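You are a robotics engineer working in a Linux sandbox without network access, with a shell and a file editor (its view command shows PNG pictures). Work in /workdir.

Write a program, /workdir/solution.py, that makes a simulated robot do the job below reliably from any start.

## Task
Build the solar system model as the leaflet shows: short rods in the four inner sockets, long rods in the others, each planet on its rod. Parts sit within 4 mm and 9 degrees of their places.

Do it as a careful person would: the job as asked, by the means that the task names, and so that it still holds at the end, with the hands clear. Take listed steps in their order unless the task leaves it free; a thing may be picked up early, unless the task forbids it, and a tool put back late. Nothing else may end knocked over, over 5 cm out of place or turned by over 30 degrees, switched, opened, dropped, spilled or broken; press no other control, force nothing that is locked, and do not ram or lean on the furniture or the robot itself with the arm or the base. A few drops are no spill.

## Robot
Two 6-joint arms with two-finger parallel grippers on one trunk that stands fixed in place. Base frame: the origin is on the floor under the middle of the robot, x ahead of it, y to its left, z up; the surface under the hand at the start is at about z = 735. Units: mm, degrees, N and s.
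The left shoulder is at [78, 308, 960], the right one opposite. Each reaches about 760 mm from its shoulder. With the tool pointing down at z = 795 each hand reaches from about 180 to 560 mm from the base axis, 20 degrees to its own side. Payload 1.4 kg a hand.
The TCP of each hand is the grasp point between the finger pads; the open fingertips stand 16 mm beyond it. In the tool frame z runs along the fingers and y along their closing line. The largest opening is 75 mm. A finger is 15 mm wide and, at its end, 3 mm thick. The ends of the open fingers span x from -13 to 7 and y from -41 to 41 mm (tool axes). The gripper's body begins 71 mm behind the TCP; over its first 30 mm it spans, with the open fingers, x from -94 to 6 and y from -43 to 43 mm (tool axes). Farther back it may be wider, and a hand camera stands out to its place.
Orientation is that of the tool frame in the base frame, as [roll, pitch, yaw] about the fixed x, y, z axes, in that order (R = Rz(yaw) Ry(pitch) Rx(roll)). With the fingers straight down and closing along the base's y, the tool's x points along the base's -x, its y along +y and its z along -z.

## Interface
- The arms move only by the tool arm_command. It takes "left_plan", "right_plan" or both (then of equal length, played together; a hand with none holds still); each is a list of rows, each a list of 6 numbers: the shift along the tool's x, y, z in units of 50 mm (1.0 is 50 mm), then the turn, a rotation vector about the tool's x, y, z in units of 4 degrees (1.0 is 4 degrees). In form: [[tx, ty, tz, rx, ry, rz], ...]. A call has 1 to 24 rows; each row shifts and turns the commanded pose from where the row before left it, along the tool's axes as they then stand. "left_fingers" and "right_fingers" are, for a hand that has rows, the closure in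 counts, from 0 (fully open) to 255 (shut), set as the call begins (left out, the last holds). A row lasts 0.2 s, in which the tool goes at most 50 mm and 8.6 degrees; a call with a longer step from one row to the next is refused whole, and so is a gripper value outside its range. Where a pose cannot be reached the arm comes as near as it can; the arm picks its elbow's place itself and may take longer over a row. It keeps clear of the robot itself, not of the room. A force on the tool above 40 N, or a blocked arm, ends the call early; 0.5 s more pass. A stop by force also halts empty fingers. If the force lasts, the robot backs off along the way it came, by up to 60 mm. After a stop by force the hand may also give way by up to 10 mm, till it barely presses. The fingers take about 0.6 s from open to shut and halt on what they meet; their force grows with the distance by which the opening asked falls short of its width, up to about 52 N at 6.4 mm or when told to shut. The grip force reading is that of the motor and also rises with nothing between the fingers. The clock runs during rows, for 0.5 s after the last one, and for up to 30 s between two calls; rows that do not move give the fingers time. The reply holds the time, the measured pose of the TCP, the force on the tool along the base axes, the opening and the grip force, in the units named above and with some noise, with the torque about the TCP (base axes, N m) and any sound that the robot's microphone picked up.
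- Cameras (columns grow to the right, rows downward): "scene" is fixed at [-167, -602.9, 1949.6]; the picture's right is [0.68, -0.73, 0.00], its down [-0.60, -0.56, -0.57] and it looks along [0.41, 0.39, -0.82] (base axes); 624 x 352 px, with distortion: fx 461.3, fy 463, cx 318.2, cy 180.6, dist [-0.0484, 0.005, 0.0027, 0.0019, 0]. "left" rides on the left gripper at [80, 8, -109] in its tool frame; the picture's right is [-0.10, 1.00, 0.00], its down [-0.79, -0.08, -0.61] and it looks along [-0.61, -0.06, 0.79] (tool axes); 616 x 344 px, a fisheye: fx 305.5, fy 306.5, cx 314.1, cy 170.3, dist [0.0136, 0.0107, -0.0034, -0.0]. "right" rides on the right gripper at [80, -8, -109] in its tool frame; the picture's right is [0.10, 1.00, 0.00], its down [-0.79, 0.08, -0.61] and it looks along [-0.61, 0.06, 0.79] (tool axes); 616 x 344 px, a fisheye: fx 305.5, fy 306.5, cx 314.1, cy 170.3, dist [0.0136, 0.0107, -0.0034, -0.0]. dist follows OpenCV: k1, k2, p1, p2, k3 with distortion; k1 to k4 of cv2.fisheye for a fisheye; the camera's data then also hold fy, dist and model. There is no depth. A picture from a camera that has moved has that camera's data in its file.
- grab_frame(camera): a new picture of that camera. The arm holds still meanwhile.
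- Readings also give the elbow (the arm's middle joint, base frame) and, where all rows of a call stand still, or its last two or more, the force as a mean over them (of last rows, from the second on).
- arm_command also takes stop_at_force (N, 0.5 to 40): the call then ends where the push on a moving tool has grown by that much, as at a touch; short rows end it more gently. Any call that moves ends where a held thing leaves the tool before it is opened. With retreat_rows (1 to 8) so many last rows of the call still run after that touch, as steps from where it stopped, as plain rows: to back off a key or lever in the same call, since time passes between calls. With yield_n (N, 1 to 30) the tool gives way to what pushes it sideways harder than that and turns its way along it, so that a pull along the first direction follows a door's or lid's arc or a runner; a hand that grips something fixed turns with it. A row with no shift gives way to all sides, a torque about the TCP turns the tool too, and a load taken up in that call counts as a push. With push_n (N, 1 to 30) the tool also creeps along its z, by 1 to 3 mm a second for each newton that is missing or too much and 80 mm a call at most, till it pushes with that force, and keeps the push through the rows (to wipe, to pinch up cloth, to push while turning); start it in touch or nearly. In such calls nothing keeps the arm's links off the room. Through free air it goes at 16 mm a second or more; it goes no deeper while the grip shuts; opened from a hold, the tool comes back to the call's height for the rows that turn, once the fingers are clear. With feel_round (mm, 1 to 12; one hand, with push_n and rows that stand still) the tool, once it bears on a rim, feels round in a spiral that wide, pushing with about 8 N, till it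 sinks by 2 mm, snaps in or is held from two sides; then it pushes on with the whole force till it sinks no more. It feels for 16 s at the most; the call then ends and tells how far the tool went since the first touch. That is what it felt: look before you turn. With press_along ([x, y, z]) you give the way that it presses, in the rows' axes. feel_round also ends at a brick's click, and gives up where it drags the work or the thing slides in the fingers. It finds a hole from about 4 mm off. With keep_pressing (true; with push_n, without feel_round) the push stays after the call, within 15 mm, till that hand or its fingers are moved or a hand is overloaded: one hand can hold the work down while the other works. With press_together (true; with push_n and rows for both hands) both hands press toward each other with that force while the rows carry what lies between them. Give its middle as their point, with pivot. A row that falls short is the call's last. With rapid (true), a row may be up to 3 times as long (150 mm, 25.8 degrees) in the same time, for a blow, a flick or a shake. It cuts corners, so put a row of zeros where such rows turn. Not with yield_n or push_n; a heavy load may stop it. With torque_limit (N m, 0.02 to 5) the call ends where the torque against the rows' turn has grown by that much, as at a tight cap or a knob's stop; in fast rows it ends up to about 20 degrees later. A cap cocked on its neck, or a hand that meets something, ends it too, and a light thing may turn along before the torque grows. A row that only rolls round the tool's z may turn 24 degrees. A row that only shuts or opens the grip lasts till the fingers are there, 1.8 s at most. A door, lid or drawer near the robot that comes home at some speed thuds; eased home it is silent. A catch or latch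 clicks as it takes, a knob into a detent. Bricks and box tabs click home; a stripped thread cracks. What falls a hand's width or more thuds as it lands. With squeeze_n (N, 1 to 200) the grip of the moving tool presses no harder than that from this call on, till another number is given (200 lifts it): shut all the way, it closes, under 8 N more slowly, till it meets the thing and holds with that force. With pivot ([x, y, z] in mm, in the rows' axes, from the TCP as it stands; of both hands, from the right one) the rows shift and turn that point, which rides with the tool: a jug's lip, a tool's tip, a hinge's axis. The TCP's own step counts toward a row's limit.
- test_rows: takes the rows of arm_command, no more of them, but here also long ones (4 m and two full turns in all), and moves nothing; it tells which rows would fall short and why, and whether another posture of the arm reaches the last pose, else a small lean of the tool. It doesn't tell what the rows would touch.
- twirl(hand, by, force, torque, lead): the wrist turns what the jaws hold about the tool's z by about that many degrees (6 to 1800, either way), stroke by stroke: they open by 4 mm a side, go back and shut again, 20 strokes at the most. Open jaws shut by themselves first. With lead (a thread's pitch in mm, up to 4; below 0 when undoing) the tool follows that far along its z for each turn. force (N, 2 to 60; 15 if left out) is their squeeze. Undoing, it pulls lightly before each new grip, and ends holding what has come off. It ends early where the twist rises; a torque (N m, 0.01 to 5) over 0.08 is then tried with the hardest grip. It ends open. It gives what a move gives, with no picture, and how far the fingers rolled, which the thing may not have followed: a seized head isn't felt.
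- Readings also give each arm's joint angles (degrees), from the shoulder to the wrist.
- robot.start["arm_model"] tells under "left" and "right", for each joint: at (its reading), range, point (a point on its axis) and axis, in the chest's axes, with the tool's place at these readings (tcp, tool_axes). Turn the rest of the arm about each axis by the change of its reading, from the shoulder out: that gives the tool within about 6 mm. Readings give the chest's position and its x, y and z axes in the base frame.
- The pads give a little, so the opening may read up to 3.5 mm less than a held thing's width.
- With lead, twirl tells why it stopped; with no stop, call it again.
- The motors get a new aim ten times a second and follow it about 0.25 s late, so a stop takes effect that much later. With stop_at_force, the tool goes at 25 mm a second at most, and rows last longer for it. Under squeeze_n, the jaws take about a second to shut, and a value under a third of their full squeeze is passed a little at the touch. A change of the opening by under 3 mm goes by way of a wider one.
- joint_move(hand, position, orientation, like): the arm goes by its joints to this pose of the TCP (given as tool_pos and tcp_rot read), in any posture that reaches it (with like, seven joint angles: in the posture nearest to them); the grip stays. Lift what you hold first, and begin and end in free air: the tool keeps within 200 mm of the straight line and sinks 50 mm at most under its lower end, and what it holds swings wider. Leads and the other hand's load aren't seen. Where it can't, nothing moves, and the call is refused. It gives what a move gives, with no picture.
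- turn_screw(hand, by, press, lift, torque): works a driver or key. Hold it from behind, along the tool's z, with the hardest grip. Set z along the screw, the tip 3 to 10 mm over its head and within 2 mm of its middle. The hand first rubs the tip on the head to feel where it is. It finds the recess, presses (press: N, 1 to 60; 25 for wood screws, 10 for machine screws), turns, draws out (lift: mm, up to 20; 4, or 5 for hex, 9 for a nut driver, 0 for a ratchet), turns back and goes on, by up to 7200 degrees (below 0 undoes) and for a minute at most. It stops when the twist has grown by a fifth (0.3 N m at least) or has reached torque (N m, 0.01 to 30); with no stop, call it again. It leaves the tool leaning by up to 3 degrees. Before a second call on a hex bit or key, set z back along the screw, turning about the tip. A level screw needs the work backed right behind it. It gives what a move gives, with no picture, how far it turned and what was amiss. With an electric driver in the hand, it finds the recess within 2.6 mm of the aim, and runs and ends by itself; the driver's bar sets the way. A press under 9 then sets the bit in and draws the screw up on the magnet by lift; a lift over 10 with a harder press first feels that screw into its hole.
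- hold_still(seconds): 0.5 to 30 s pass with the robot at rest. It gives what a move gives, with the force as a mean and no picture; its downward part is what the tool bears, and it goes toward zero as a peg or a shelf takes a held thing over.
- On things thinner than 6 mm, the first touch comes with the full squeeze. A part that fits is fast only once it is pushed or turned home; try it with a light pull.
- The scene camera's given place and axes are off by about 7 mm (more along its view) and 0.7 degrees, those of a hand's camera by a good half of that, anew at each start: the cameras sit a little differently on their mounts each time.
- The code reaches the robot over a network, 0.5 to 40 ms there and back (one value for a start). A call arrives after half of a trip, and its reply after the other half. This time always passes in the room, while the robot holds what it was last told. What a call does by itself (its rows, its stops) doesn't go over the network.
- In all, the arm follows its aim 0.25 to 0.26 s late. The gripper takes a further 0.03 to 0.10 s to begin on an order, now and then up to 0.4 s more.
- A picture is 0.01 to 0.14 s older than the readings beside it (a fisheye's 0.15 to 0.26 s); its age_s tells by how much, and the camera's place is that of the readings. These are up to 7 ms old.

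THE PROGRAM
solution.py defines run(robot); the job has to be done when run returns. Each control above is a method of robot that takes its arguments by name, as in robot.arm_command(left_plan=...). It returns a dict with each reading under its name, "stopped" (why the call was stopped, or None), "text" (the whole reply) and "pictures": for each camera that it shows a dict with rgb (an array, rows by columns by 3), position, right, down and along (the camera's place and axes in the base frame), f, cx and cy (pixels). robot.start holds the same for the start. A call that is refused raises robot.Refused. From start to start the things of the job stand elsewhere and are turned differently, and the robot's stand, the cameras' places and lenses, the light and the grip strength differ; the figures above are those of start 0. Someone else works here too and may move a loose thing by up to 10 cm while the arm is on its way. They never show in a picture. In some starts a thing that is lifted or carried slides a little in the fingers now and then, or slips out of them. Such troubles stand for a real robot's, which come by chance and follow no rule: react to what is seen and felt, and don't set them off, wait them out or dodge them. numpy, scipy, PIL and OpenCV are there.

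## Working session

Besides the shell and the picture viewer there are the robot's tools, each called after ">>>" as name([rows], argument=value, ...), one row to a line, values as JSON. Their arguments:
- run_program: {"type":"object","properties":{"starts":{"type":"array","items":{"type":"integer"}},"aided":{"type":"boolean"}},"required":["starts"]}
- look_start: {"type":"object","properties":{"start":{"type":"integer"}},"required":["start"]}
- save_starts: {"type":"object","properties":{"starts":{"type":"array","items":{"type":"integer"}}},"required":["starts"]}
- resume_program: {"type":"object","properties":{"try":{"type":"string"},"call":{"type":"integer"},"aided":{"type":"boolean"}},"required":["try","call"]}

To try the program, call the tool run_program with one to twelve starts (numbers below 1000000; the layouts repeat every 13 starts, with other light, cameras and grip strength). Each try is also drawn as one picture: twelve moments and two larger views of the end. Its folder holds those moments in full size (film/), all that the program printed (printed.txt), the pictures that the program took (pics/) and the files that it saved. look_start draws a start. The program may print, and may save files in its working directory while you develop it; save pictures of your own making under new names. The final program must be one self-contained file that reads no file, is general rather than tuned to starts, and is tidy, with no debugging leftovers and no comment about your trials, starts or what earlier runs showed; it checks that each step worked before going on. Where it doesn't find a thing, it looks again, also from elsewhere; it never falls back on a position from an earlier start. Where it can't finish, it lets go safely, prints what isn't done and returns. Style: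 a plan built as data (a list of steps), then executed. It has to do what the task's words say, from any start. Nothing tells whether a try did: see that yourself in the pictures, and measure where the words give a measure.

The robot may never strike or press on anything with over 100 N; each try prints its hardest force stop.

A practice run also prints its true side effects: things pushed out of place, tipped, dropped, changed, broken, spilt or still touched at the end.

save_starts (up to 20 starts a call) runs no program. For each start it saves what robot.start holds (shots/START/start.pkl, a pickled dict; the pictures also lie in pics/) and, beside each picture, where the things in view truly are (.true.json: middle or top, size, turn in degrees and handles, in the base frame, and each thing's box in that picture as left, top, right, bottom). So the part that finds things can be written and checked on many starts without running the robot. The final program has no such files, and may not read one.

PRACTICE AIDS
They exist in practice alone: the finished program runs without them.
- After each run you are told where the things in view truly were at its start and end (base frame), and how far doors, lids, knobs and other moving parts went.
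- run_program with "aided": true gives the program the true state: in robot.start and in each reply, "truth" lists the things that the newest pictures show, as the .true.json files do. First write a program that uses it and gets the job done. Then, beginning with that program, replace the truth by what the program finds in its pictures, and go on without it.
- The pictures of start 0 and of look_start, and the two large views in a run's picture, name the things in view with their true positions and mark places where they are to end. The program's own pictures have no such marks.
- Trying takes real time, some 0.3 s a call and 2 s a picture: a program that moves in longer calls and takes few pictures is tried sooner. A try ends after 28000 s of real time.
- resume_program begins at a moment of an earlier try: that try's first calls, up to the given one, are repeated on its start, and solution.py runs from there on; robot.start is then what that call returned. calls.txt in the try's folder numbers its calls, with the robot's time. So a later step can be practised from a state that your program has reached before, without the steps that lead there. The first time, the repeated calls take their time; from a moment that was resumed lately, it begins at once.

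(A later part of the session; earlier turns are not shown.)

```bash
cd /workdir; cat src/g_world.py src/h_hand.py
```

```text
# ---------------------------------------------------------------- what is known of the table

class World:
    """The fixtures (in the estimate) and the loose parts, and how pictures update them."""

    def __init__(self, estimate):
        self.estimate = estimate
        self.parts, self.hands = [], {}

    def axes(self, name):
        """The pose of something that can bear a part: a hand, a fixture or the table."""
        if name in self.hands:
            return self.hands[name].pose
        return np.eye(4) if name == "table" else self.estimate.fixture(name)

    def fixtures(self):
        return [(f, self.estimate.fixture(f.name)) for f in FIXTURES if self.estimate.knows(f.name)]

    def solids(self, without=()):
        """Everything that stands up from the table, as capsules."""
        solids = [(carry(T, a), carry(T, b), radius) for f, T in self.fixtures() for a, b, radius in f.solids()]
        for part in self.parts:
            if part not in without:
                solids += part.solids(self)
        return solids

    def place(self, view):
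        view.pose = self.estimate.true_tool(view.hand, view.read)[0] @ self.estimate.mount[view.hand]
        return view

    def search(self, views, fixture, cell=5.0):
        """The likeliest place of a fixture on the table by its colours, and how well they match (1 at best)."""
        xs, ys = np.arange(0, 1050, cell), np.arange(-750, 750, cell)
        grid = np.stack(np.meshgrid(xs, ys, indexing="ij"), -1)
        layers = []
        for colour, z, points, weight in fixture.patches():
            total, count = np.zeros((2, len(xs), len(ys)), np.float32)
            for view in views:
                pixels = self.place(view).project(np.dstack([grid, np.full(grid.shape[:2], TABLE + z)]))
                seen = view.inside(pixels, 1) & (view.sample(pixels, view.blocked) < 0.5)
                total += seen * (2 * view.sample(pixels, colour(view)) - 1)
                count += seen
            layers.append((np.pad(total / np.maximum(count, 1), 60) * (weight / len(points)), points))
        best = (-1.0, None)
        for yaw in fixture.yaws:
            score = np.zeros(grid.shape[:2], np.float32)
            for layer, points in layers:
                for i, j in np.round((points @ turn(UP, yaw).T)[:, :2] / cell).astype(int) + 60:
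                    score += layer[i:i + len(xs), j:j + len(ys)]
            i, j = np.unravel_index(np.argmax(score), score.shape)
            if score[i, j] > best[0]:
                best = (float(score[i, j]), frame(turn(UP, yaw), [xs[i], ys[j], TABLE]))
        return best

    def fit(self, view, fixture, guess, spread, reaches, **shape):
        """Fits a fixture's outline, as far as nothing hides it, to a picture."""
        to_own = inv(self.estimate.fixture(fixture.name))
        solids = [(carry(to_own, a), carry(to_own, b), radius) for a, b, radius in self.solids()]

        def outline_of(eye):
            outline = fixture.outline(eye, **shape)
            return outline[~hidden(eye, outline.points, solids)]

        return fit_pose(view, guess, spread, outline_of, reaches, fixture.likeness(view), view.blocked)

    def turn_base(self, view, pose):
        """Turns the base about its middle till its sockets lie on the brass spots of the picture."""
        turns = [frame(turn(UP, yaw), np.zeros(3)) for yaw in np.arange(0, 360, 1.5)]
        spots = np.vstack([circle(at(xy, 28), UP, 4, 6).points for xy in SOCKETS.values()])
        pixels = view.pixels(np.array([carry(pose @ T, spots) for T in turns]))
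        brass = view.sample(pixels, ramp(view.warmth, 0.0, 0.5)) * view.inside(pixels) * (
            view.sample(pixels, view.blocked) < 0.5)
        return pose @ turns[np.argmax(brass.sum(1))]

    def track(self, view, fixture, anew=False):
        """Corrects the estimate by a fixture's edges in a picture. Returns the fit, or None if it is poor."""
        self.estimate.moved(view.hand, view.read)
        guess, H = self.estimate.expected(view.hand, view.read, fixture.name)
        spread = 2 * H @ self.estimate.P @ H.T + np.diag([1.0] * 3 + [0.3 * DEGREE] * 3) ** 2
        points = fixture.outline(inv(guess)[:3, 3]).points[::10]
        points = carry(guess, points)[view.inside(view.pixels(carry(guess, points)))]
        if not len(points):
            return None
        moves = np.concatenate([np.tile(np.eye(3), (len(points), 1, 1)),
                                np.cross(np.eye(3), (points - guess[:3, 3])[:, None]).transpose(0, 2, 1)], 2)
        doubt = np.sqrt(np.einsum("nij,jk,nik->n", moves, spread, moves)) / np.linalg.norm(points, axis=1)
        widest = np.clip(1.5 * view.focal[0] * np.median(doubt), 6, 24)
        reaches = [reach for reach in (24, 16, 12, 8, 6, 4, 3, 2) if reach <= widest]
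        if anew and fixture is BASE:
            guess = self.turn_base(view, self.fit(view, BASE, guess, spread, reaches, sockets=False).pose)
            reaches = (6, 4, 3, 2)
        fit = self.fit(view, fixture, guess, spread, reaches)
        if fit.hits < 40 or fit.share < 0.55:
            return None
        if anew:
            self.estimate.put(fixture.name, self.place(view).pose @ fit.pose)
        self.estimate.update(view.hand, view.read, fixture.name, fit)
        self.place(view)
        return fit


# ---------------------------------------------------------------- moving one hand

class Hand:
    """Drives one arm. Its joints trail their command by a play, which every move takes up beforehand."""

    PLAY = np.radians([0.25, 0.70, 0.43, 0.36, 0.41, 0.35])
    ROW_MM, ROW_DEGREES, ROWS, SETTLE = 40.0, 7.0, 24, 2

    def __init__(self, robot, name, estimate):
        self.robot, self.name, self.estimate = robot, name, estimate
        self.chain = estimate.chains[name]
        self.side = 1 if name == "left" else -1
        self.load = None
        self.take(robot.start)
        self.command = self.q.copy()
        self.given_mount = inv(self.read) @ Picture(robot.start["pictures"][name]).given
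        self.balance = np.ones(3)
        estimate.mount[name] = self.given_mount

    def calibrate(self, views):
        """Learns from these views how the camera sits beside the fingers and what colour cast it has."""
        spread = np.diag([3.5, 2.5, 5.0] + [0.3 * DEGREE] * 3) ** 2
        nominal = inv(self.given_mount)
        prior, pose = np.linalg.inv(spread), nominal
        for reaches in ((20, 14, 10, 8, 6, 4, 3, 2), (4, 3, 2)):
            information, pull = prior, np.zeros(6)
            for view in views:
                dark = -np.log(cv2.GaussianBlur(view.raw, (0, 0), 0.7).max(2) + 10) / 0.6
                fit = fit_pose(view, pose, spread, lambda eye: finger_outline(view.width), reaches, dark)
                if fit.share > 0.6:
                    information = information + fit.information
                    pull = pull + fit.pull + fit.information @ gap(fit.pose, nominal)
            pose = nudged(nominal, np.linalg.solve(information, pull))
        self.estimate.mount[self.name] = inv(pose)
        table = np.mgrid[300:700:8.0, -600:350:8.0, TABLE:TABLE + 1].reshape(3, -1).T
        colours = np.vstack([view.sample(pixels[view.inside(pixels)], view.raw) for view in views
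                             for pixels in [view.project(table)] if view.inside(pixels).any()])
        self.balance = WOOD / np.median(colours[colours.sum(1) > np.median(colours.sum(1))], 0)
        for view in views:
            view.prepare(self.balance, inv(pose))

    def look(self):
        view = View(self.robot.grab_frame(camera=self.name)["pictures"][self.name], self)
        self.read, self.q = view.read, self.chain.solve(view.read)
        return view

    def take(self, reply):
        self.reply = reply
        self.read = frame(from_euler(reply[self.name + "_tcp_rot"]), reply[self.name + "_tool_pos"])
        self.q = self.chain.solve(self.read)
        self.width = reply[self.name + "_gripper_width"]
        self.force = np.array(reply[self.name + "_force"], float)

    @property
    def pose(self):
        """Where the tool truly is."""
        return self.estimate.true_tool(self.name, self.read)[0]

    def joints_for(self, pose):
        return self.chain.solve(self.estimate.reading_for(self.name, pose))

    def rows(self, commands):
        """The rows that lead the command through these joint angles."""
        rows, last = [], self.chain.forward(self.command)[0]
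        for q in commands:
            pose = self.chain.forward(q)[0]
            step = gap(pose, last)
            count = int(max(norm(step[:3]) / 49, norm(step[3:]) / DEGREE / 8.4)) + 1
            for _ in range(count):
                R = last[:3, :3].T
                rows.append(np.concatenate([R @ step[:3] / 50, R @ step[3:] / DEGREE / 4]) / count)
                last = nudged(last, step / count)
        return [[float(value) for value in row] for row in rows]

    def send(self, commands, fingers=None, **options):
        """Plays joint commands as they are; tells whether they ran to their end."""
        rows = self.rows(commands)
        if fingers is not None:
            options[self.name + "_fingers"] = int(round(np.clip(255 * (1 - fingers / OPEN), 0, 255)))
        for first in range(0, len(rows), self.ROWS):
            self.take(self.robot.arm_command(**{self.name + "_plan": rows[first:first + self.ROWS]}, **options))
            if self.reply["stopped"]:
                self.command = self.q.copy()
                return False
        self.command = np.array(commands[-1])
        return True

    def follow(self, path, free=True, **options):
        """Leads the joints along a path. After a free move the play is known to be taken up."""
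        lag, anchor, commands = np.clip(self.command - self.q, -self.PLAY, self.PLAY), self.q.copy(), []
        slid = np.zeros(6, bool)
        for q in path:
            way = q - anchor
            share = np.clip(np.abs(way) / (0.08 * DEGREE), 0, 1) ** 2
            lag = lag + share * (np.sign(way) * self.PLAY - lag)
            slid |= share >= 1
            anchor = np.where(share >= 1, q, anchor)
            commands.append(q + lag)
        done = self.send(commands + commands[-1:] * self.SETTLE, **options)
        if done and free:
            self.command = self.q + np.where(slid, lag, np.clip(self.command - self.q, -self.PLAY, self.PLAY))
        return done

    def paced(self, corners, pace=1.0):
        """A path through these joint angles that starts and ends gently."""
        corners = np.array([self.q, *corners])
        steps = [gap(self.chain.forward(b)[0], self.chain.forward(a)[0]) for a, b in zip(corners, corners[1:])]
        lengths = [max(norm(s[:3]) / self.ROW_MM, norm(s[3:]) / DEGREE / self.ROW_DEGREES,
                       np.abs(d).max() / DEGREE / 9, 1e-6) for s, d in zip(steps, np.diff(corners, axis=0))]
        along = np.concatenate([[0], np.cumsum(lengths)]) / pace
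        count = int(along[-1]) + 3
        speeds = np.minimum(np.minimum(np.arange(count) + 0.5, count - 0.6 - np.arange(count)) / 1.5, 1)
        at = np.cumsum(speeds) / speeds.sum() * along[-1]
        return np.stack([np.interp(at, along, column) for column in corners.T], 1)

    def line(self, pose, step=8.0):
        """A path on which the tool goes straight to a pose, step mm a row."""
        start = self.pose
        way = gap(pose, start)
        count = int(max(norm(way[:3]) / step, norm(way[3:]) / DEGREE / 4)) + 1
        return [self.joints_for(nudged(start, way * (i + 1) / count)) for i in range(count)]

    def wait(self, rows=1, **options):
        return self.send([self.command] * rows, **options)
```

```bash
cd /workdir; cat src/i_parts.py src/j_planning.py; cat dev/common.py dev/hook.py dev/build.sh dev/lib.py
```

```text
# ---------------------------------------------------------------- the loose parts

class Part:
    """A rod or a planet. Its middle and its upward axis are kept in the axes of what bears it."""

    def __init__(self, name):
        self.name, self.bearer = name, None

    def put(self, world, bearer, middle, axis):
        T = inv(world.axes(bearer))
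        self.bearer, self.middle, self.axis = bearer, carry(T, middle), T[:3, :3] @ unit(axis)

    def where(self, world):
        T = world.axes(self.bearer)
        return carry(T, self.middle), T[:3, :3] @ self.axis

    def solids(self, world):
        return self.capsules(*self.where(world)) if self.bearer else []

    def balls(self):
        """Balls that cover the part, in the axes of what bears it."""
        return np.array([[*point, radius] for a, b, radius in self.capsules(self.middle, self.axis)
                         for point in np.linspace(a, b, int(norm(b - a) / 10) + 1)])


class Rod(Part):
    radius, width, level_grip = 4.0, 8.0, True
    CONTACT, GRIP = np.array([-1.0, 0.0, 6.0]), 18.0

    def __init__(self, name, length):
        super().__init__(name)
        self.length, self.drop = length, length / 2

    def capsules(self, middle, axis):
        return [(middle - axis * (self.drop - 2), middle + axis * (self.drop - 2), self.radius)]

    def held_middle(self, axis):
        """Where its middle lies in the tool's axes when it is held with this axis."""
        return self.CONTACT - axis * (self.drop - self.GRIP)


class Planet(Part):
    """A ball with a flat, in which the hole for the rod is; drop is the flat's distance from the middle."""

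    def __init__(self, name, radius, drop, colour, ring=0.0):
        super().__init__(name)
        self.radius, self.drop, self.colour, self.ring = radius, drop, np.array(colour), ring
        self.width, self.level_grip = 2 * max(radius, ring), ring > 0

    def capsules(self, middle, axis):
        rim = circle(middle, axis, self.ring - 2, 12).points if self.ring else np.zeros((0, 3))
        return [(middle, middle, self.radius)] + [(a, b, 2.5) for a, b in zip(rim, np.roll(rim, 1, 0))]

    def held_middle(self, axis):
        depth = max(19.5 - self.drop, 2.0)
        return np.array([0.4 * depth - 2.5, 0.0, depth])


def kit():
    rods = [Rod("short rod", 60.0) for _ in range(4)] + [Rod("long rod", 95.0) for _ in range(4)]
    planets = [Planet("Mercury", 12.0, 10.0, (0.15, 0.01, -0.40)), Planet("Venus", 15.5, 13.5, (0.32, 0.07, 0.09)),
               Planet("Earth", 16.0, 14.0, (-0.73, 0.15, -0.60)), Planet("Mars", 13.5, 11.5, (1.27, -0.28, -0.68)),
               Planet("Jupiter", 25.0, 24.0, (0.88, 0.06, -0.20)),
               Planet("Saturn", 20.0, 19.0, (0.93, 0.30, -0.13), ring=29.0),
               Planet("Uranus", 18.5, 17.5, (-0.62, 0.39, -0.28)), Planet("Neptune", 17.5, 16.5, (-1.30, -0.30, -0.90))]
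    return rods, {planet.name: planet for planet in planets}


# ---------------------------------------------------------------- planning grasps and routes

STANDOFF = 45.0


class Trouble(Exception):
    """A step did not go as planned."""


def basis(axis):
    return np.column_stack([*across(axis), unit(axis)])


def turns_about(held_axis, axis, count=36):
    """All the tool's orientations in which an axis of the tool lies along an axis of the room."""
    return spin(axis, np.arange(count) * (2 * np.pi / count)) @ basis(axis) @ basis(held_axis).T


def shortfall(value, enough):
    return np.maximum(1 - value / enough, 0) ** 2


class Room:
    """The obstacles as they stand now."""

    FAR, LEVEL_CREDIT = 30.0, 4.0
    SHELF_FRONT, SHELF_LOW, SHELF_TOP = 163.0, 785.0, 864.0

    def __init__(self, world, without=()):
        self.fixtures = [(fixture, inv(T)) for fixture, T in world.fixtures()]
        self.solids = world.solids(list(without) + [part for part in world.parts if part.bearer in HANDS])
        self.solids += [(np.array([60.0, y, 860]), np.array([60.0, y, 990]), 70.0) for y in (300, -300)]

    def distance(self, points, radii):
        """How far balls stay from everything, up to FAR. Heights are well known, so a fingertip's counts more."""
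        credit = np.where(radii < 5, self.LEVEL_CREDIT, 1)
        d = (points[..., 2] - TABLE - radii) * credit
        for fixture, to_own in self.fixtures:
            aside, above = fixture.gaps(carry(to_own, points))
            d = np.minimum(d, np.maximum(corner_distance(aside, above) - radii, (above - radii) * credit))
        off_shelf = np.maximum(points[..., 2] - self.SHELF_TOP, self.SHELF_LOW - points[..., 2])
        d = np.minimum(d, corner_distance(points[..., 0] - self.SHELF_FRONT, off_shelf) - radii)
        d, radii = np.minimum(d, self.FAR).ravel(), np.broadcast_to(radii, d.shape).ravel()
        x, y, z = points.reshape(-1, 3).T.copy()
        for a, b, radius in self.solids:
            low, high = np.minimum(a, b) - radius - self.FAR, np.maximum(a, b) + radius + self.FAR
            near = np.flatnonzero((z - radii < high[2]) & (x + radii > low[0]) & (x - radii < high[0])
                                  & (y + radii > low[1]) & (y - radii < high[1]))
            v, e = np.stack([x[near], y[near], z[near]], 1) - a, b - a
            v -= np.clip(v @ e / max(e @ e, 1e-9), 0, 1)[:, None] * e
            d[near] = np.minimum(d[near], np.sqrt(np.einsum("ni,ni->n", v, v)) - radius - radii[near])
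        return d.reshape(points.shape[:-1])

    def clearance(self, R, p, balls):
        """How far a set of balls in the tool's axes stays from everything, for arrays of tool poses."""
        return self.distance(p[:, None] + balls[:, :3] @ R.transpose(0, 2, 1), balls[:, 3]).min(1)

    def arm_clearance(self, hand, q):
        return self.distance(hand.chain.forearm(q) + hand.estimate.shift(hand.name), 38.0).min(1)


def awkwardness(hand, room, R, p, width, lift):
    """What it costs to work at each of these poses; infinite where it can't be done.

    The open hand comes and goes along its fingers, and what it holds is lifted or lowered by lift.
    """
    offsets = [-STANDOFF * R[:, :, 2], -0.4 * STANDOFF * R[:, :, 2], np.zeros_like(p) + UP * lift, np.zeros_like(p)]
    spare = np.inf
    for offset in offsets[::2] + offsets[-1:]:
        q = hand.chain.inverse(R, p + offset - hand.estimate.shift(hand.name))
        spare = np.minimum(spare, np.minimum(hand.chain.room(q) + 2,
                                             hand.chain.room(q - hand.estimate.joint_errors(hand.name, q))))
    cost, clear = np.full(len(R), np.inf), np.full(len(R), -1.0)
    good = spare > 3
    clear[good] = room.arm_clearance(hand, q[good])
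    for offset in offsets[::-1]:
        good &= clear > 2
        clear[good] = np.minimum(clear[good], room.clearance(R[good], (p + offset)[good], hand_balls(width)))
    good &= clear > 2
    twist = (q[:, 4] / DEGREE - 90) ** 2 / 90 ** 2 + (q[:, 5] / DEGREE) ** 2 / 150 ** 2
    cost[good] = (12 * shortfall(clear, 9) + 2 * shortfall(clear, 22) + 4 * shortfall(spare, 18) + twist)[good]
    return cost


def hold_axes(part):
    """The ways in which a part's axis may lie in the tool's axes, and what each costs."""
    leans = np.radians(np.arange(-60, 76, 7.5))
    sides = np.radians([0] if part.level_grip else [0, 15, -15, 30, -30, 45, -45, 60, -60])
    lean, side = (a.ravel() for a in np.meshgrid(leans, sides))
    axes = np.stack([-np.sin(lean) * np.cos(side), np.sin(side), -np.cos(lean) * np.cos(side)], 1)
    return axes, (lean / DEGREE - 10) ** 2 / 50 ** 2 + 4 * np.abs(side)


def poses_for(hand, room, held_axes, held_middles, middle, axis, width, lift):
    """For each hold, the tool's poses that bring the part to this place, and what they cost."""
    R = np.array([turns_about(held, axis) for held in held_axes])
    p = middle - np.einsum("nkij,nj->nki", R, held_middles)
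    cost = awkwardness(hand, room, R.reshape(-1, 3, 3), p.reshape(-1, 3), width, lift)
    return R, p, cost.reshape(R.shape[:2])


def plan_route(hand, room, goal, balls):
    """The corners of a low way through free air to these joint angles."""
    chain, limits = hand.chain, hand.chain.limits + np.radians([2, -2])

    def clearance(qs):
        qs = qs + hand.estimate.joint_errors(hand.name, qs)
        poses = np.array([shifted(chain.forward(q)[0], hand.estimate.shift(hand.name)) for q in qs])
        return np.minimum(room.clearance(poses[:, :3, :3], poses[:, :3, 3], balls), room.arm_clearance(hand, qs))

    def raised(q, z):
        T = chain.forward(q)[0]
        return np.clip(chain.solve(shifted(T, UP * (z - T[2, 3]))), *limits.T) if z > T[2, 3] else q

    ends = clearance(np.array([hand.q, goal]))
    best = (-np.inf, None)
    for z, tuck in sorted(itertools.product(TABLE + np.arange(0, 301, 25.0), (0, 0.4, 0.8)),
                          key=lambda option: option[0] + 200 * option[1]):
        first, last = raised(hand.q, z), raised(goal, z)
        between = (first + last) / 2
        between[1:5] += tuck * (np.radians([15, 90, 70, 90]) - between[1:5])
        corners = np.array([hand.q, first, between, last, goal])
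        way = np.vstack([np.linspace(a, b, int(np.abs(b - a).max() / DEGREE / 2) + 2)
                         for a, b in zip(corners, corners[1:])])
        from_ends = np.abs(way[:, None] - corners[[0, -1]]).max(2) / DEGREE
        wanted = np.minimum(22, (ends - 1 + 1.2 * from_ends).min(1))
        margin = (clearance(way) - wanted).min()
        if margin > best[0]:
            best = (margin, corners[1:])
        if margin >= 0:
            break
    if best[0] < -12:
        raise Trouble("there is no free way")
    return best[1]

class Dev:
    def __init__(s,robot):
        s.robot=robot
        s.E=E=Estimate({h:Chain(robot.start['arm_model'][h],np.array([0,0,960.])) for h in HANDS})
        s.H={h:Hand(robot,h,E) for h in HANDS}; s.W=World(E); s.W.hands=s.H; s.pics=[]; s.truth={}; s.rods,s.planets=kit(); s.W.parts=s.rods+list(s.planets.values())
    def raw(s,h,p,yaw,pitch,roll=0,**k):
        h=s.H[h]; h.follow(h.paced([h.joints_for(frame(aimed(yaw,pitch,roll),p))]),**k)
    def look(s,h,tag='',track=()):
        r=s.robot.grab_frame(camera=h.name); v=View(r['pictures'][h.name],h); h.read,h.q=v.read,h.chain.solve(v.read)
        s.last=r.get('truth') or []
        for t in s.last:
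            if 'rod' not in t['name'] or 'board' in t['name']: s.truth[TN.get(t['name'].replace(' planet',''),t['name'])]=t
        fits=[s.W.track(v,f) for f in track]; s.W.place(v)
        s.pics.append(dict(tag=tag,hand=h.name,data=r['pictures'][h.name],width=h.width,pose=v.pose,mount=s.E.mount[h.name],balance=h.balance,truth=s.last,tool=h.pose,other=s.H['left' if h.name=='right' else 'right'].pose,
            fixtures={f.name:T for f,T in s.W.fixtures()},parts=[(p.name,p.bearer,*p.where(s.W)) for p in s.W.parts if p.bearer]))
        if track: log('   look',len(s.pics)-1,tag,[f and (f.hits,round(f.share,2)) for f in fits])
        return v
    def near(s,p,kind):
        c=[t for t in s.last if kind in t['name'] and 'board' not in t['name']]
        if not c: return None
        P=carry(s.G,p); t=min(c,key=lambda t:norm(t['centre']-P)); return t['name'],'off',(t['centre']-P).round(1),'tilt',t['tilt'],t['foot_top_z']
    def survey(s):
        E,W,H=s.E,s.W,s.H; V={'left':[],'right':[]}
        s.raw('left',(290,470,1020),0,5)
        for p,y,pi,f in (((330,-350,960),80,0,75),((400,-330,970),0,10,0),((420,-170,1000),15,25,0),((330,-70,980),25,5,0)):
            s.raw('right',p,y,pi,fingers=f); V['right'].append(s.look(H['right'],'survey'))
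        s.raw('right',(290,-470,1020),0,5)
        for p,y,pi,f in (((350,90,980),-20,5,75),((340,260,990),0,5,0),((420,130,1010),-10,25,0)):
            s.raw('left',p,y,pi,fingers=f); V['left'].append(s.look(H['left'],'survey'))
        rods=np.mean([t['centre'] for t in {tuple(t['centre']):t for e in s.pics for t in e['truth'] if t['name'] in('short rod','long rod')}.values()],0)
        for h in ('right','left'):
            H[h].calibrate(V[h]); sc=[W.search([v],BASE) for v in V[h]]; order=np.argsort([-x[0] for x in sc])
            if h=='right': E.put('base',sc[order[0]][1])
            for i in order: W.track(V[h][i],BASE,anew=h=='right' and i==order[0])
        al=V['right']+V['left']
        for fx in (TRAY,RACK,LEAFLET):
            sc,T=W.search(al,fx); E.put(fx.name,T); E.P[E.index[fx.name],E.index[fx.name]]=np.array([10,10,.06])**2
            for v in al: W.track(v,fx)
        A=np.array([E.fixture('base')[:3,3],E.fixture('rack')[:3,3]]); B=np.array([[*s.truth['solar system base']['centre'][:2],735],[*rods[:2],735]])
        R=swing(A[1]-A[0],B[1]-B[0]); s.G=frame(R,B.mean(0)-R@A.mean(0))
        for rod,xy in zip(s.rods,RACK.places): rod.bearer='rack'; rod.middle=at(xy,8+rod.drop); rod.axis=UP
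        for n,p in s.planets.items():
            if n in s.truth: t=s.truth[n]; p.put(W,'table',carry(inv(s.G),t['centre'])+UP*(p.drop-p.radius)/2,UP)
        s.views=[W.place(v) for v in al]
    def go(s,h,pose,fingers=None,pace=1.0):
        balls=np.vstack([hand_balls(max(h.width,fingers or 0))]+[p.balls() for p in s.W.parts if p.bearer==h.name])
        c=plan_route(h,Room(s.W),h.joints_for(pose),balls); ok=h.follow(h.paced(c,pace),fingers=fingers)
        log('   go',h.name,pose[:3,3].round(0),'err',gap(h.pose,pose)*[1,1,1,57,57,57],h.reply['stopped'],h.reply['time'])
    def plan(s,part,goal,hands=HANDS,lean=None):
        axes,c0=hold_axes(part)
        if lean is not None: axes=np.array([[-math.sin(lean*DEGREE),0,-math.cos(lean*DEGREE)]]); c0=np.zeros(1)
        mids=np.array([part.held_middle(a) for a in axes]); room=Room(s.W,[part]); best=(np.inf,)
        for h in hands:
            R1,p1,c1=poses_for(s.H[h],room,axes,mids,*part.where(s.W),min(75,part.width+16),28 if part.width==8 else 12)
            R2,p2,c2=poses_for(s.H[h],room,axes,mids,goal,UP,part.width+10,35)
            c=c0+c1.min(1)+c2.min(1); i=np.argmin(c)
            if c[i]<best[0]: best=(c[i],s.H[h],mids[i],R1[i,c1[i].argmin()],R2[i,c2[i].argmin()])
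        return best
    def save(s): pickle.dump(dict(pics=s.pics,G=s.G),open('log.pkl','wb'))
TN={'small grey':'Mercury','cream':'Venus','blue and green':'Earth','red':'Mars','striped orange':'Jupiter','ringed yellow':'Saturn','teal':'Uranus','dark blue':'Neptune'}
def state(h,T=None):
    r=h.reply; return f"{'' if T is None else gap(h.pose,T)*[1,1,1,57,57,57]} F{h.force} w{h.width} g{r[h.name+'_finger_force']} {r['stopped'] or ''} {[l for l in r['text'].splitlines() if 'sound' in l or 'hear' in l]}"

import pickle, time, traceback
np.set_printoptions(precision=2,suppress=True,linewidth=200)
_out=open('out.txt','w')
def log(*a):
    _out.write(' '.join(str(x) for x in a)+'\n'); _out.flush()
#!/bin/bash
# usage: build.sh probe.py  -> library + dev helpers + probe ; no argument -> the final program
cd /workdir
if [ -z "$1" ]; then cat src/[a-z]_*.py > solution.py; else cat src/[a-z]_*.py dev/hook.py "$@" > solution.py; fi
python3 -c "import ast;ast.parse(open('/workdir/solution.py').read())" && wc -l solution.py
import glob,pickle,sys,os
_g=globals()
for f in sorted(glob.glob('/workdir/src/[a-y]_*.py')):
    exec(compile(open(f).read(),f,'exec'),_g)
np.set_printoptions(precision=2,suppress=True,linewidth=170)
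def load(p): return pickle.load(open(p,'rb'))
def show(pic,pts,s=2,gain=1.3,cols=((0,255,0),(0,0,255),(255,0,255),(255,255,0))):
    im=cv2.resize(np.clip(pic.rgb[...,::-1]*gain,0,255).astype('uint8'),None,fx=s,fy=s,interpolation=cv2.INTER_CUBIC)
    for P,c in zip(pts,cols):
        for p in np.asarray(P).reshape(-1,2):
            if np.all(np.abs(p)<5000): cv2.circle(im,tuple(int(round(v)) for v in ((p+0.5)*s-0.5)*16),16,c,-1,cv2.LINE_AA,4)
    return im
def grid(ims,cols,out='/workdir/v/a.png'):
    ims=list(ims)
    while len(ims)%cols: ims.append(ims[0]*0)
    cv2.imwrite(out,np.vstack([np.hstack(ims[i:i+cols]) for i in range(0,len(ims),cols)]))
def plot(series,w=300,h=220,title='',lim=None):
    im=np.full((h,w,3),255,'uint8'); A=np.concatenate([np.column_stack(s[:2]) for s in series]); lo,hi=A.min(0),A.max(0)
    if lim is not None: lo,hi=np.array(lim[0],float),np.array(lim[1],float)
    f=lambda p:tuple(int(v) for v in ((p[0]-lo[0])/(hi[0]-lo[0]+1e-9)*(w-20)+10,h-10-(p[1]-lo[1])/(hi[1]-lo[1]+1e-9)*(h-30)))
    cv2.line(im,f((lo[0],0)),f((hi[0],0)),(200,200,200));cv2.line(im,f((0,lo[1])),f((0,hi[1])),(200,200,200))
    for s,c in zip(series,((0,0,255),(255,0,0),(0,160,0),(0,0,0),(255,0,255),(0,160,255))):
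        for p in zip(*s[:2]): cv2.circle(im,f(p),2,c,-1)
    cv2.putText(im,f'{title} x{lo[0]:.1f}..{hi[0]:.1f} y{lo[1]:.1f}..{hi[1]:.1f}',(4,12),0,.4,(0,0,0)); cv2.rectangle(im,(0,0),(w-1,h-1),(0,0,0)); return im
SURVEYS=sorted(glob.glob('/workdir/runs/00[78]_start*/log.pkl'),key=lambda f:int(f.split('start')[1].split('/')[0])%13)
def readpose(r,h): return frame(from_euler(r[h+'_tcp_rot']),r[h+'_tool_pos'])
TN={'small grey':'Mercury','cream':'Venus','blue and green':'Earth','red':'Mars','striped orange':'Jupiter','ringed yellow':'Saturn','teal':'Uranus','dark blue':'Neptune'}
def tname(t): return TN.get(t['name'].replace(' planet',''),t['name'])
```

```bash
cd /workdir; cat dev/p7.py dev/p8.py dev/p9.py dev/v4.py dev/v1.py dev/v3.py dev/s1.py; cat runs/013_start5/calls.txt | head -40
```

```text
def run(robot):
  D=Dev(robot)
  try:
    D.survey(); W,E=D.W,D.E
    def raw(kind,p):
        c=[t for t in D.last if kind in t['name'] and 'board' not in t['name']]
        if not c: return None
        t=min(c,key=lambda t:norm(t['centre']-carry(D.G,p))); return t['name'],t['centre'],t['tilt'],t['foot_top_z']
    def feel(h,P,w,n):
        t0=h.reply['time']; a=h.pose[:3,:3].T@-UP
        h.take(robot.arm_command(**{h.name+'_plan':[[0.]*6]*2},push_n=n,feel_round=w,press_along=[float(x) for x in a]))
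        log('feel',round(h.reply['time']-t0,1),state(h,P(0)),[l for l in h.reply['text'].splitlines() if not l.startswith(('left','right','chest','time'))])
        h.command=h.q.copy(); h.wait(2); log('still',state(h,P(0)))
    def do(part,name,lean,off,hands,goal,kind,touch,mode):
        c,h,mid,R1,R2=D.plan(part,goal(),hands,lean); log('==',part.name,name,lean,off,c,h.name); isrod=kind=='rod'
        T=lambda:frame(R1,part.where(W)[0]-R1@mid); fx=[RACK if isrod else TRAY]
        D.go(h,shifted(T(),-45*R1[:,2]),fingers=min(75,part.width+16)); D.look(h,'standoff',fx+[BASE])
        h.follow(h.line(T())); log('at',state(h,T())); D.look(h,'at',fx); log('at',state(h,T()),D.near(part.where(W)[0],kind))
        h.wait(3,fingers=0); log('shut',state(h,T())); D.look(h,'shut'); log(D.near(part.where(W)[0],kind))
        part.put(W,h.name,*part.where(W)); part.middle[1]=0; log('hold',part.middle,part.axis)
        h.follow(h.line(shifted(h.pose,UP*28),5)); log('lift',state(h)); D.look(h,'lifted',fx); log(D.near(part.where(W)[0],kind))
        R2=swing(R2@part.axis,UP)@R2
        P=lambda z:frame(R2,goal()-R2@part.middle+[*off,z])
        D.go(h,P(touch+25)); D.look(h,'hover',[BASE]); log(state(h,P(touch+25)),raw(kind,part.where(W)[0]))
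        h.follow(h.line(P(touch+4))); log(state(h,P(0))); h.wait(1); log(state(h,P(0))); D.look(h,'hover2',[BASE]); log(state(h,P(0)),raw(kind,part.where(W)[0]),raw('rod',goal()-UP*30))
        if mode: feel(h,P,*mode)
        else:
          for z in range(int(touch)+1,-9,-3):
            h.follow([h.joints_for(P(z))],free=False); log(z,state(h,P(0)))
        D.look(h,'in',[BASE]); log(state(h,P(0)),raw(kind,goal()),raw('rod',goal()-UP*30))
        h.wait(2,fingers=min(75,part.width+10)); log('open',state(h,P(0)))
        part.put(W,'base',goal(),UP)
        h.follow(h.line(shifted(h.pose,-45*R2[:,2]))); D.look(h,'after',[BASE]); log(raw(kind,goal()),raw('rod',goal()-UP*30),'goal',carry(D.G,goal()))
        return h
    for k,name,lean,off in ((0,'Earth',0,(0,0)),(1,'Venus',30,(1.5,0)),(2,'Mercury',15,(0,2)),(4,'Uranus',15,(-2,-2)),(5,'Jupiter',45,(2.5,0)),(6,'Saturn',30,(0,0))):
        rod=D.rods[k]; do(rod,name,lean,off,['left'],lambda:carry(E.fixture('base'),at(SOCKETS[name],18+rod.drop)),'rod',16,(4,10))
    D.raw('left',(290,470,1020),0,5)
    for name,kind,L,mode in (('Earth','blue and green',60,None),('Mercury','grey',60,(4,10)),('Venus','cream',60,(4,10)),('Uranus','teal',95,(4,10)),('Saturn','ringed',95,(4,10)),('Jupiter','striped',95,(4,10))):
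        p=D.planets[name]; do(p,name,None,(0,0),['right'],lambda:carry(E.fixture('base'),at(SOCKETS[name],18+L-8+p.drop)),kind,8,mode)
  except Exception: log(traceback.format_exc())
  D.save()
def run(robot):
  D=Dev(robot); rec=[]
  try:
    D.survey(); W,E=D.W,D.E; rng=np.random.default_rng(1)
    B=E.fixture('base')
    for hn,pos,yaw,pitch in (('left',(-75,60,100),-20,5),('right',(-20,-90,100),20,25)):
        h=D.H[hn]; T0=frame(aimed(yaw,pitch),carry(B,pos)); D.go(h,T0,fingers=8)
        for i in range(22):
            d=rng.normal(size=3)*(0.7,2,4)[i%3]; T=shifted(T0,d+UP*(0,-15)[(i//3)%2])
            path=h.line(T,6); h.follow(path); r0=h.read.copy()
            if i<6: D.look(h,'now')
            time.sleep(0.5); v=D.look(h,'later',[BASE] if i==0 else [])
            rec.append(dict(hand=hn,pic=len(D.pics)-1,want=path[-1],cmd=h.command.copy(),q=h.q.copy(),r0=r0,r1=h.read.copy()))
            log(hn,i,'late',gap(h.read,r0)[:3],'err',gap(h.pose,T)[:3])
        D.raw(hn,(290,h.side*470,1020),0,5)
  except Exception: log(traceback.format_exc())
  D.save(); pickle.dump(rec,open('rec.pkl','wb'))
def run(robot):
  D=Dev(robot); rec=[]
  try:
    for hn,pos,yaw,pitch in (('left',(330,100,860),-20,5),('right',(480,-20,870),25,35)):
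        h=D.H[hn]; D.raw('left' if hn=='right' else 'right',(290,-h.side*470,1020),0,5)
        q0=h.joints_for(frame(aimed(yaw,pitch),pos)); h.send(list(h.paced([q0]))+[q0]*3)
        def do(tag,cs,rest=2):
            h.send(list(cs)+[cs[-1]]*rest); rec.append(dict(hand=hn,tag=tag,c=np.array(cs),q=h.q.copy(),read=h.read.copy(),j=h.reply[hn+'_joint angles'],F=h.force))
        sg=np.array([1,1,-1,1,1,1.])*DEGREE
        x=0
        for d,n in ((0.15,10),(-0.15,20),(0.15,20)):
            for i in range(n): x+=d; do('stair',[q0+sg*x])
        for speed in (0.1,0.2,0.4,0.8,1.5):
            for s in (-1,1):
                n=int(round(3/speed)); do(f'ramp{speed}',[q0+sg*(x+s*3*(i+1)/n) for i in range(n)]); x+=s*3
                do('rest',[q0+sg*x],0)
  except Exception: log(traceback.format_exc())
  pickle.dump(rec,open('rec.pkl','wb'))
from lib import *
ims=[]
for run in sys.argv[1:]:
    rec=load(f'/workdir/runs/{run}/rec.pkl')
    for hn in HANDS:
        R=[r for r in rec if r['hand']==hn]; S=[r for r in R if r['tag']=='stair']
        c=np.degrees([r['c'][-1] for r in S]); q=np.degrees([r['q'] for r in S])
        for j in range(6): ims.append(plot([(c[a:b,j]-c[:,j].mean(),c[a:b,j]-q[a:b,j]) for a,b in((0,10),(10,30),(30,50))],260,220,f'{hn[0]}{j+1}'))
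        print(run,hn)
        for r,r2 in zip(R[50::2],R[51::2]): print(r['tag'],np.degrees(r['c'][-1]-r['q']),'late',np.degrees(r2['q']-r['q']))
grid(ims,6)
from lib import *
class H0: pass
def view(e):
    v=Picture(e['data']); v.raw=v.rgb; v.rgb=(v.raw*e['balance']).astype(np.float32); v.pose=e['pose']; return v
def crop(v,pts,c,half=60,s=4,gain=1.5):
    im=show(v,pts,s,gain); x,y=(np.array(c)*s).astype(int); h=half*s
    im=np.pad(im,((h,h),(h,h),(0,0))); x=np.clip(x,0,im.shape[1]-2*h); y=np.clip(y,0,im.shape[0]-2*h); return im[y:y+2*h,x:x+2*h].copy()
if __name__=='__main__':
    L=load(f'/workdir/runs/{sys.argv[1]}/log.pkl'); ims=[]
    for i in map(int,sys.argv[2:]):
        e=L['pics'][i]; v=view(e); T=e['fixtures']['base']; eye=v.pose[:3,3]
        pts=[v.project(carry(T,BASE.outline(carry(inv(T),eye)).points)),[]]
        for n,b,m,a in e['parts']:
            if b==e['hand'] and 'rod' in n:
                l=30 if 'short' in n else 47.5; pts[1]=v.project(joined(post_outline(eye,m-a*l,m+a*l,4,20,10)).points)
        im=crop(v,pts,v.project(carry(e['tool'],[0,0,30])),50); cv2.putText(im,f"{i} {e['tag']}",(4,14),0,.5,(0,255,255)); ims.append(im)
        print(i,e['tag'],[(t['name'],t['centre'],t['yaw'],t['tilt']) for t in e['truth'] if 'base' in t['name'] or ('rod' in t['name'] and t['centre'][1]<250)],T[:2,3],np.degrees(np.arctan2(T[1,0],T[0,0])))
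    grid(ims,4)
from v1 import *
def camfit(e):
    v=view(e); smooth=cv2.GaussianBlur(v.rgb,(0,0),.7); w=chroma(smooth)[...,0]; B=e['fixtures']['base']
    sol=BASE.solids()+[(carry(inv(B),m-a*(30 if 'short' in n else 47)),carry(inv(B),m+a*(30 if 'short' in n else 47)),5) for n,b,m,a in e['parts'] if 'rod' in n]
    def o(eye):
        x=BASE.outline(eye); return x[~hidden(eye,x.points,sol)]
    f=fit_pose(v,inv(v.pose)@B,np.diag([5]*3+[.03]*3)**2,o,(12,8,6,4,3,2),-w/.4,hand_mask(v,e['mount'],e['width']))
    return inv(f.pose)@inv(e['mount']),v.given@inv(e['mount']),f
if __name__=='__main__':
  out=[]
  for run in sys.argv[1:]:
    L=load(f'/workdir/runs/{run}/log.pkl'); P=L['pics']; rec=load(f'/workdir/runs/{run}/rec.pkl'); B=P[-1]['fixtures']['base']
    m=load(SURVEYS[0])['start']['arm_model']
    for hn in HANDS:
        ch=Chain(m[hn],np.array([0,0,960.])); rows=[]
        for r in rec:
            if r['hand']!=hn: continue
            tool,rd,f=camfit(P[r['pic']]); tool=B@tool; s=''
            if P[r['pic']-1]['tag']=='now': s='stale '+str(gap(B@camfit(P[r['pic']-1])[0],tool)[:3])
            rows.append((gap(tool,P[r['pic']]['tool'])*[1,1,1,57.3,57.3,57.3],np.degrees(r['q']),np.degrees(r['want']-r['q']),np.degrees(r['cmd']-r['q']),gap(r['r1'],r['r0'])[:3],s,gap(ch.forward(r['q'])[0],ch.forward(r['want'])[0])[:3]))
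        print(run,hn)
        for i,r in enumerate(rows): print(i,'cam-est',r[0],'dq',r[1]-rows[max(i-1,0)][1],'miss',r[6],r[5])
        print('std',np.std([r[0] for r in rows],0),'miss',np.std([r[6] for r in rows],0),'late',np.abs([r[4] for r in rows]).max(0)); out.append((run,hn,rows))
  pickle.dump(out,open('/workdir/dev/fine.pkl','wb'))
from lib import *
import time
class Fake:
    def __init__(s,start): s.start=start
def survey(f,verbose=True):
    L=load(f); R=Fake(L['start'])
    E=Estimate({h:Chain(R.start['arm_model'][h],np.array([0,0,960.])) for h in HANDS}); W=World(E)
    H={h:Hand(R,h,E) for h in HANDS}; V={}; truth={}
    for h in HANDS:
        V[h]=[]
        for e in L['log']:
            for t in e['truth']:
                if 'rod' not in t['name'] or 'board' in t['name']: truth[tname(t)]=t
            if e['hand']==h and e['tag']!='shape': H[h].take(e['read']); v=View(e['pic'],H[h]); v.tag=e['tag']; V[h].append(v)
        H[h].calibrate(V[h])
        if verbose: print(h,'mount',gap(E.mount[h],H[h].given_mount)*[1,1,1,57.3,57.3,57.3])
    out=[]
    for h in ('right','left'):
        sc=[W.search([v],BASE) for v in V[h]]; order=np.argsort([-s[0] for s in sc]); v=V[h][order[0]]
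        if h=='right': E.put('base',sc[order[0]][1]); ft=W.track(v,BASE,anew=True)
        else:
            ft=W.track(v,BASE)
        out.append(f'{h} base {np.array([s[0] for s in sc])} {ft and round(ft.share,2)}')
        for i in order[1:]:
            ft=W.track(V[h][i],BASE); out.append(str(ft and round(ft.share,2)))
    al=V['right']+V['left']
    for fx in (TRAY,RACK,LEAFLET):
        s,T=W.search(al,fx); E.put(fx.name,T); E.P[E.index[fx.name],E.index[fx.name]]=np.array([10,10,.06])**2; out.append(f'\n  {fx.name} {s:.2f} {T[:2,3]}')
        for v in al:
            ft=W.track(v,fx); out.append(str(ft and round(ft.share,2)))
        out.append(str(E.x[E.index[fx.name]]*[1,1,57.3]))
    if verbose: print(f[14:25],*out)
    return L,E,W,H,V,truth
if __name__=='__main__':
    ims=[]
    for f in SURVEYS:
        t0=time.time(); L,E,W,H,V,truth=survey(f)
        b=truth['solar system base']; G=frame(turn(UP,b['yaw']+90),[*b['centre'][:2],735])@inv(E.fixture('base'))
        print('  base',E.x[E.index['base']]*[1,1,57.3],b['centre'],b['yaw']+90,[(n,(G@E.fixture(k))[:2,3]-truth[n]['centre'][:2]) for k,n in(('tray','planet board'),('rack','rod board')) if n in truth],round(time.time()-t0,1))
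        v=W.place(V['right'][2]); ims.append(show(v,[v.project(carry(T,fx.outline(carry(inv(T),v.pose[:3,3])).points)) for fx,T in W.fixtures()],1,1))
    grid(ims,3)
1 3.2 s arm_command
2 5.3 s arm_command
3 6.5 s arm_command
4 7.6 s arm_command
5 8.8 s arm_command
6 9.9 s arm_command
7 11.1 s arm_command
8 12.2 s arm_command
9 13.4 s arm_command
10 14.5 s arm_command
11 15.7 s arm_command
12 16.8 s arm_command
13 18.0 s arm_command
14 19.1 s arm_command
15 20.3 s arm_command
16 21.4 s arm_command
17 22.6 s arm_command
18 23.8 s arm_command
19 24.9 s arm_command
20 26.1 s arm_command
21 27.2 s arm_command
22 28.4 s arm_command
23 29.5 s arm_command
24 30.7 s arm_command
25 31.8 s arm_command
26 33.0 s arm_command
27 34.1 s arm_command
28 35.3 s arm_command
29 36.4 s arm_command
30 37.6 s arm_command
31 38.7 s arm_command
32 39.9 s arm_command
33 41.0 s arm_command
34 42.2 s arm_command
35 43.3 s arm_command
36 44.5 s arm_command
37 45.6 s arm_command
38 46.8 s arm_command
39 47.9 s arm_command
40 49.1 s arm_command
```

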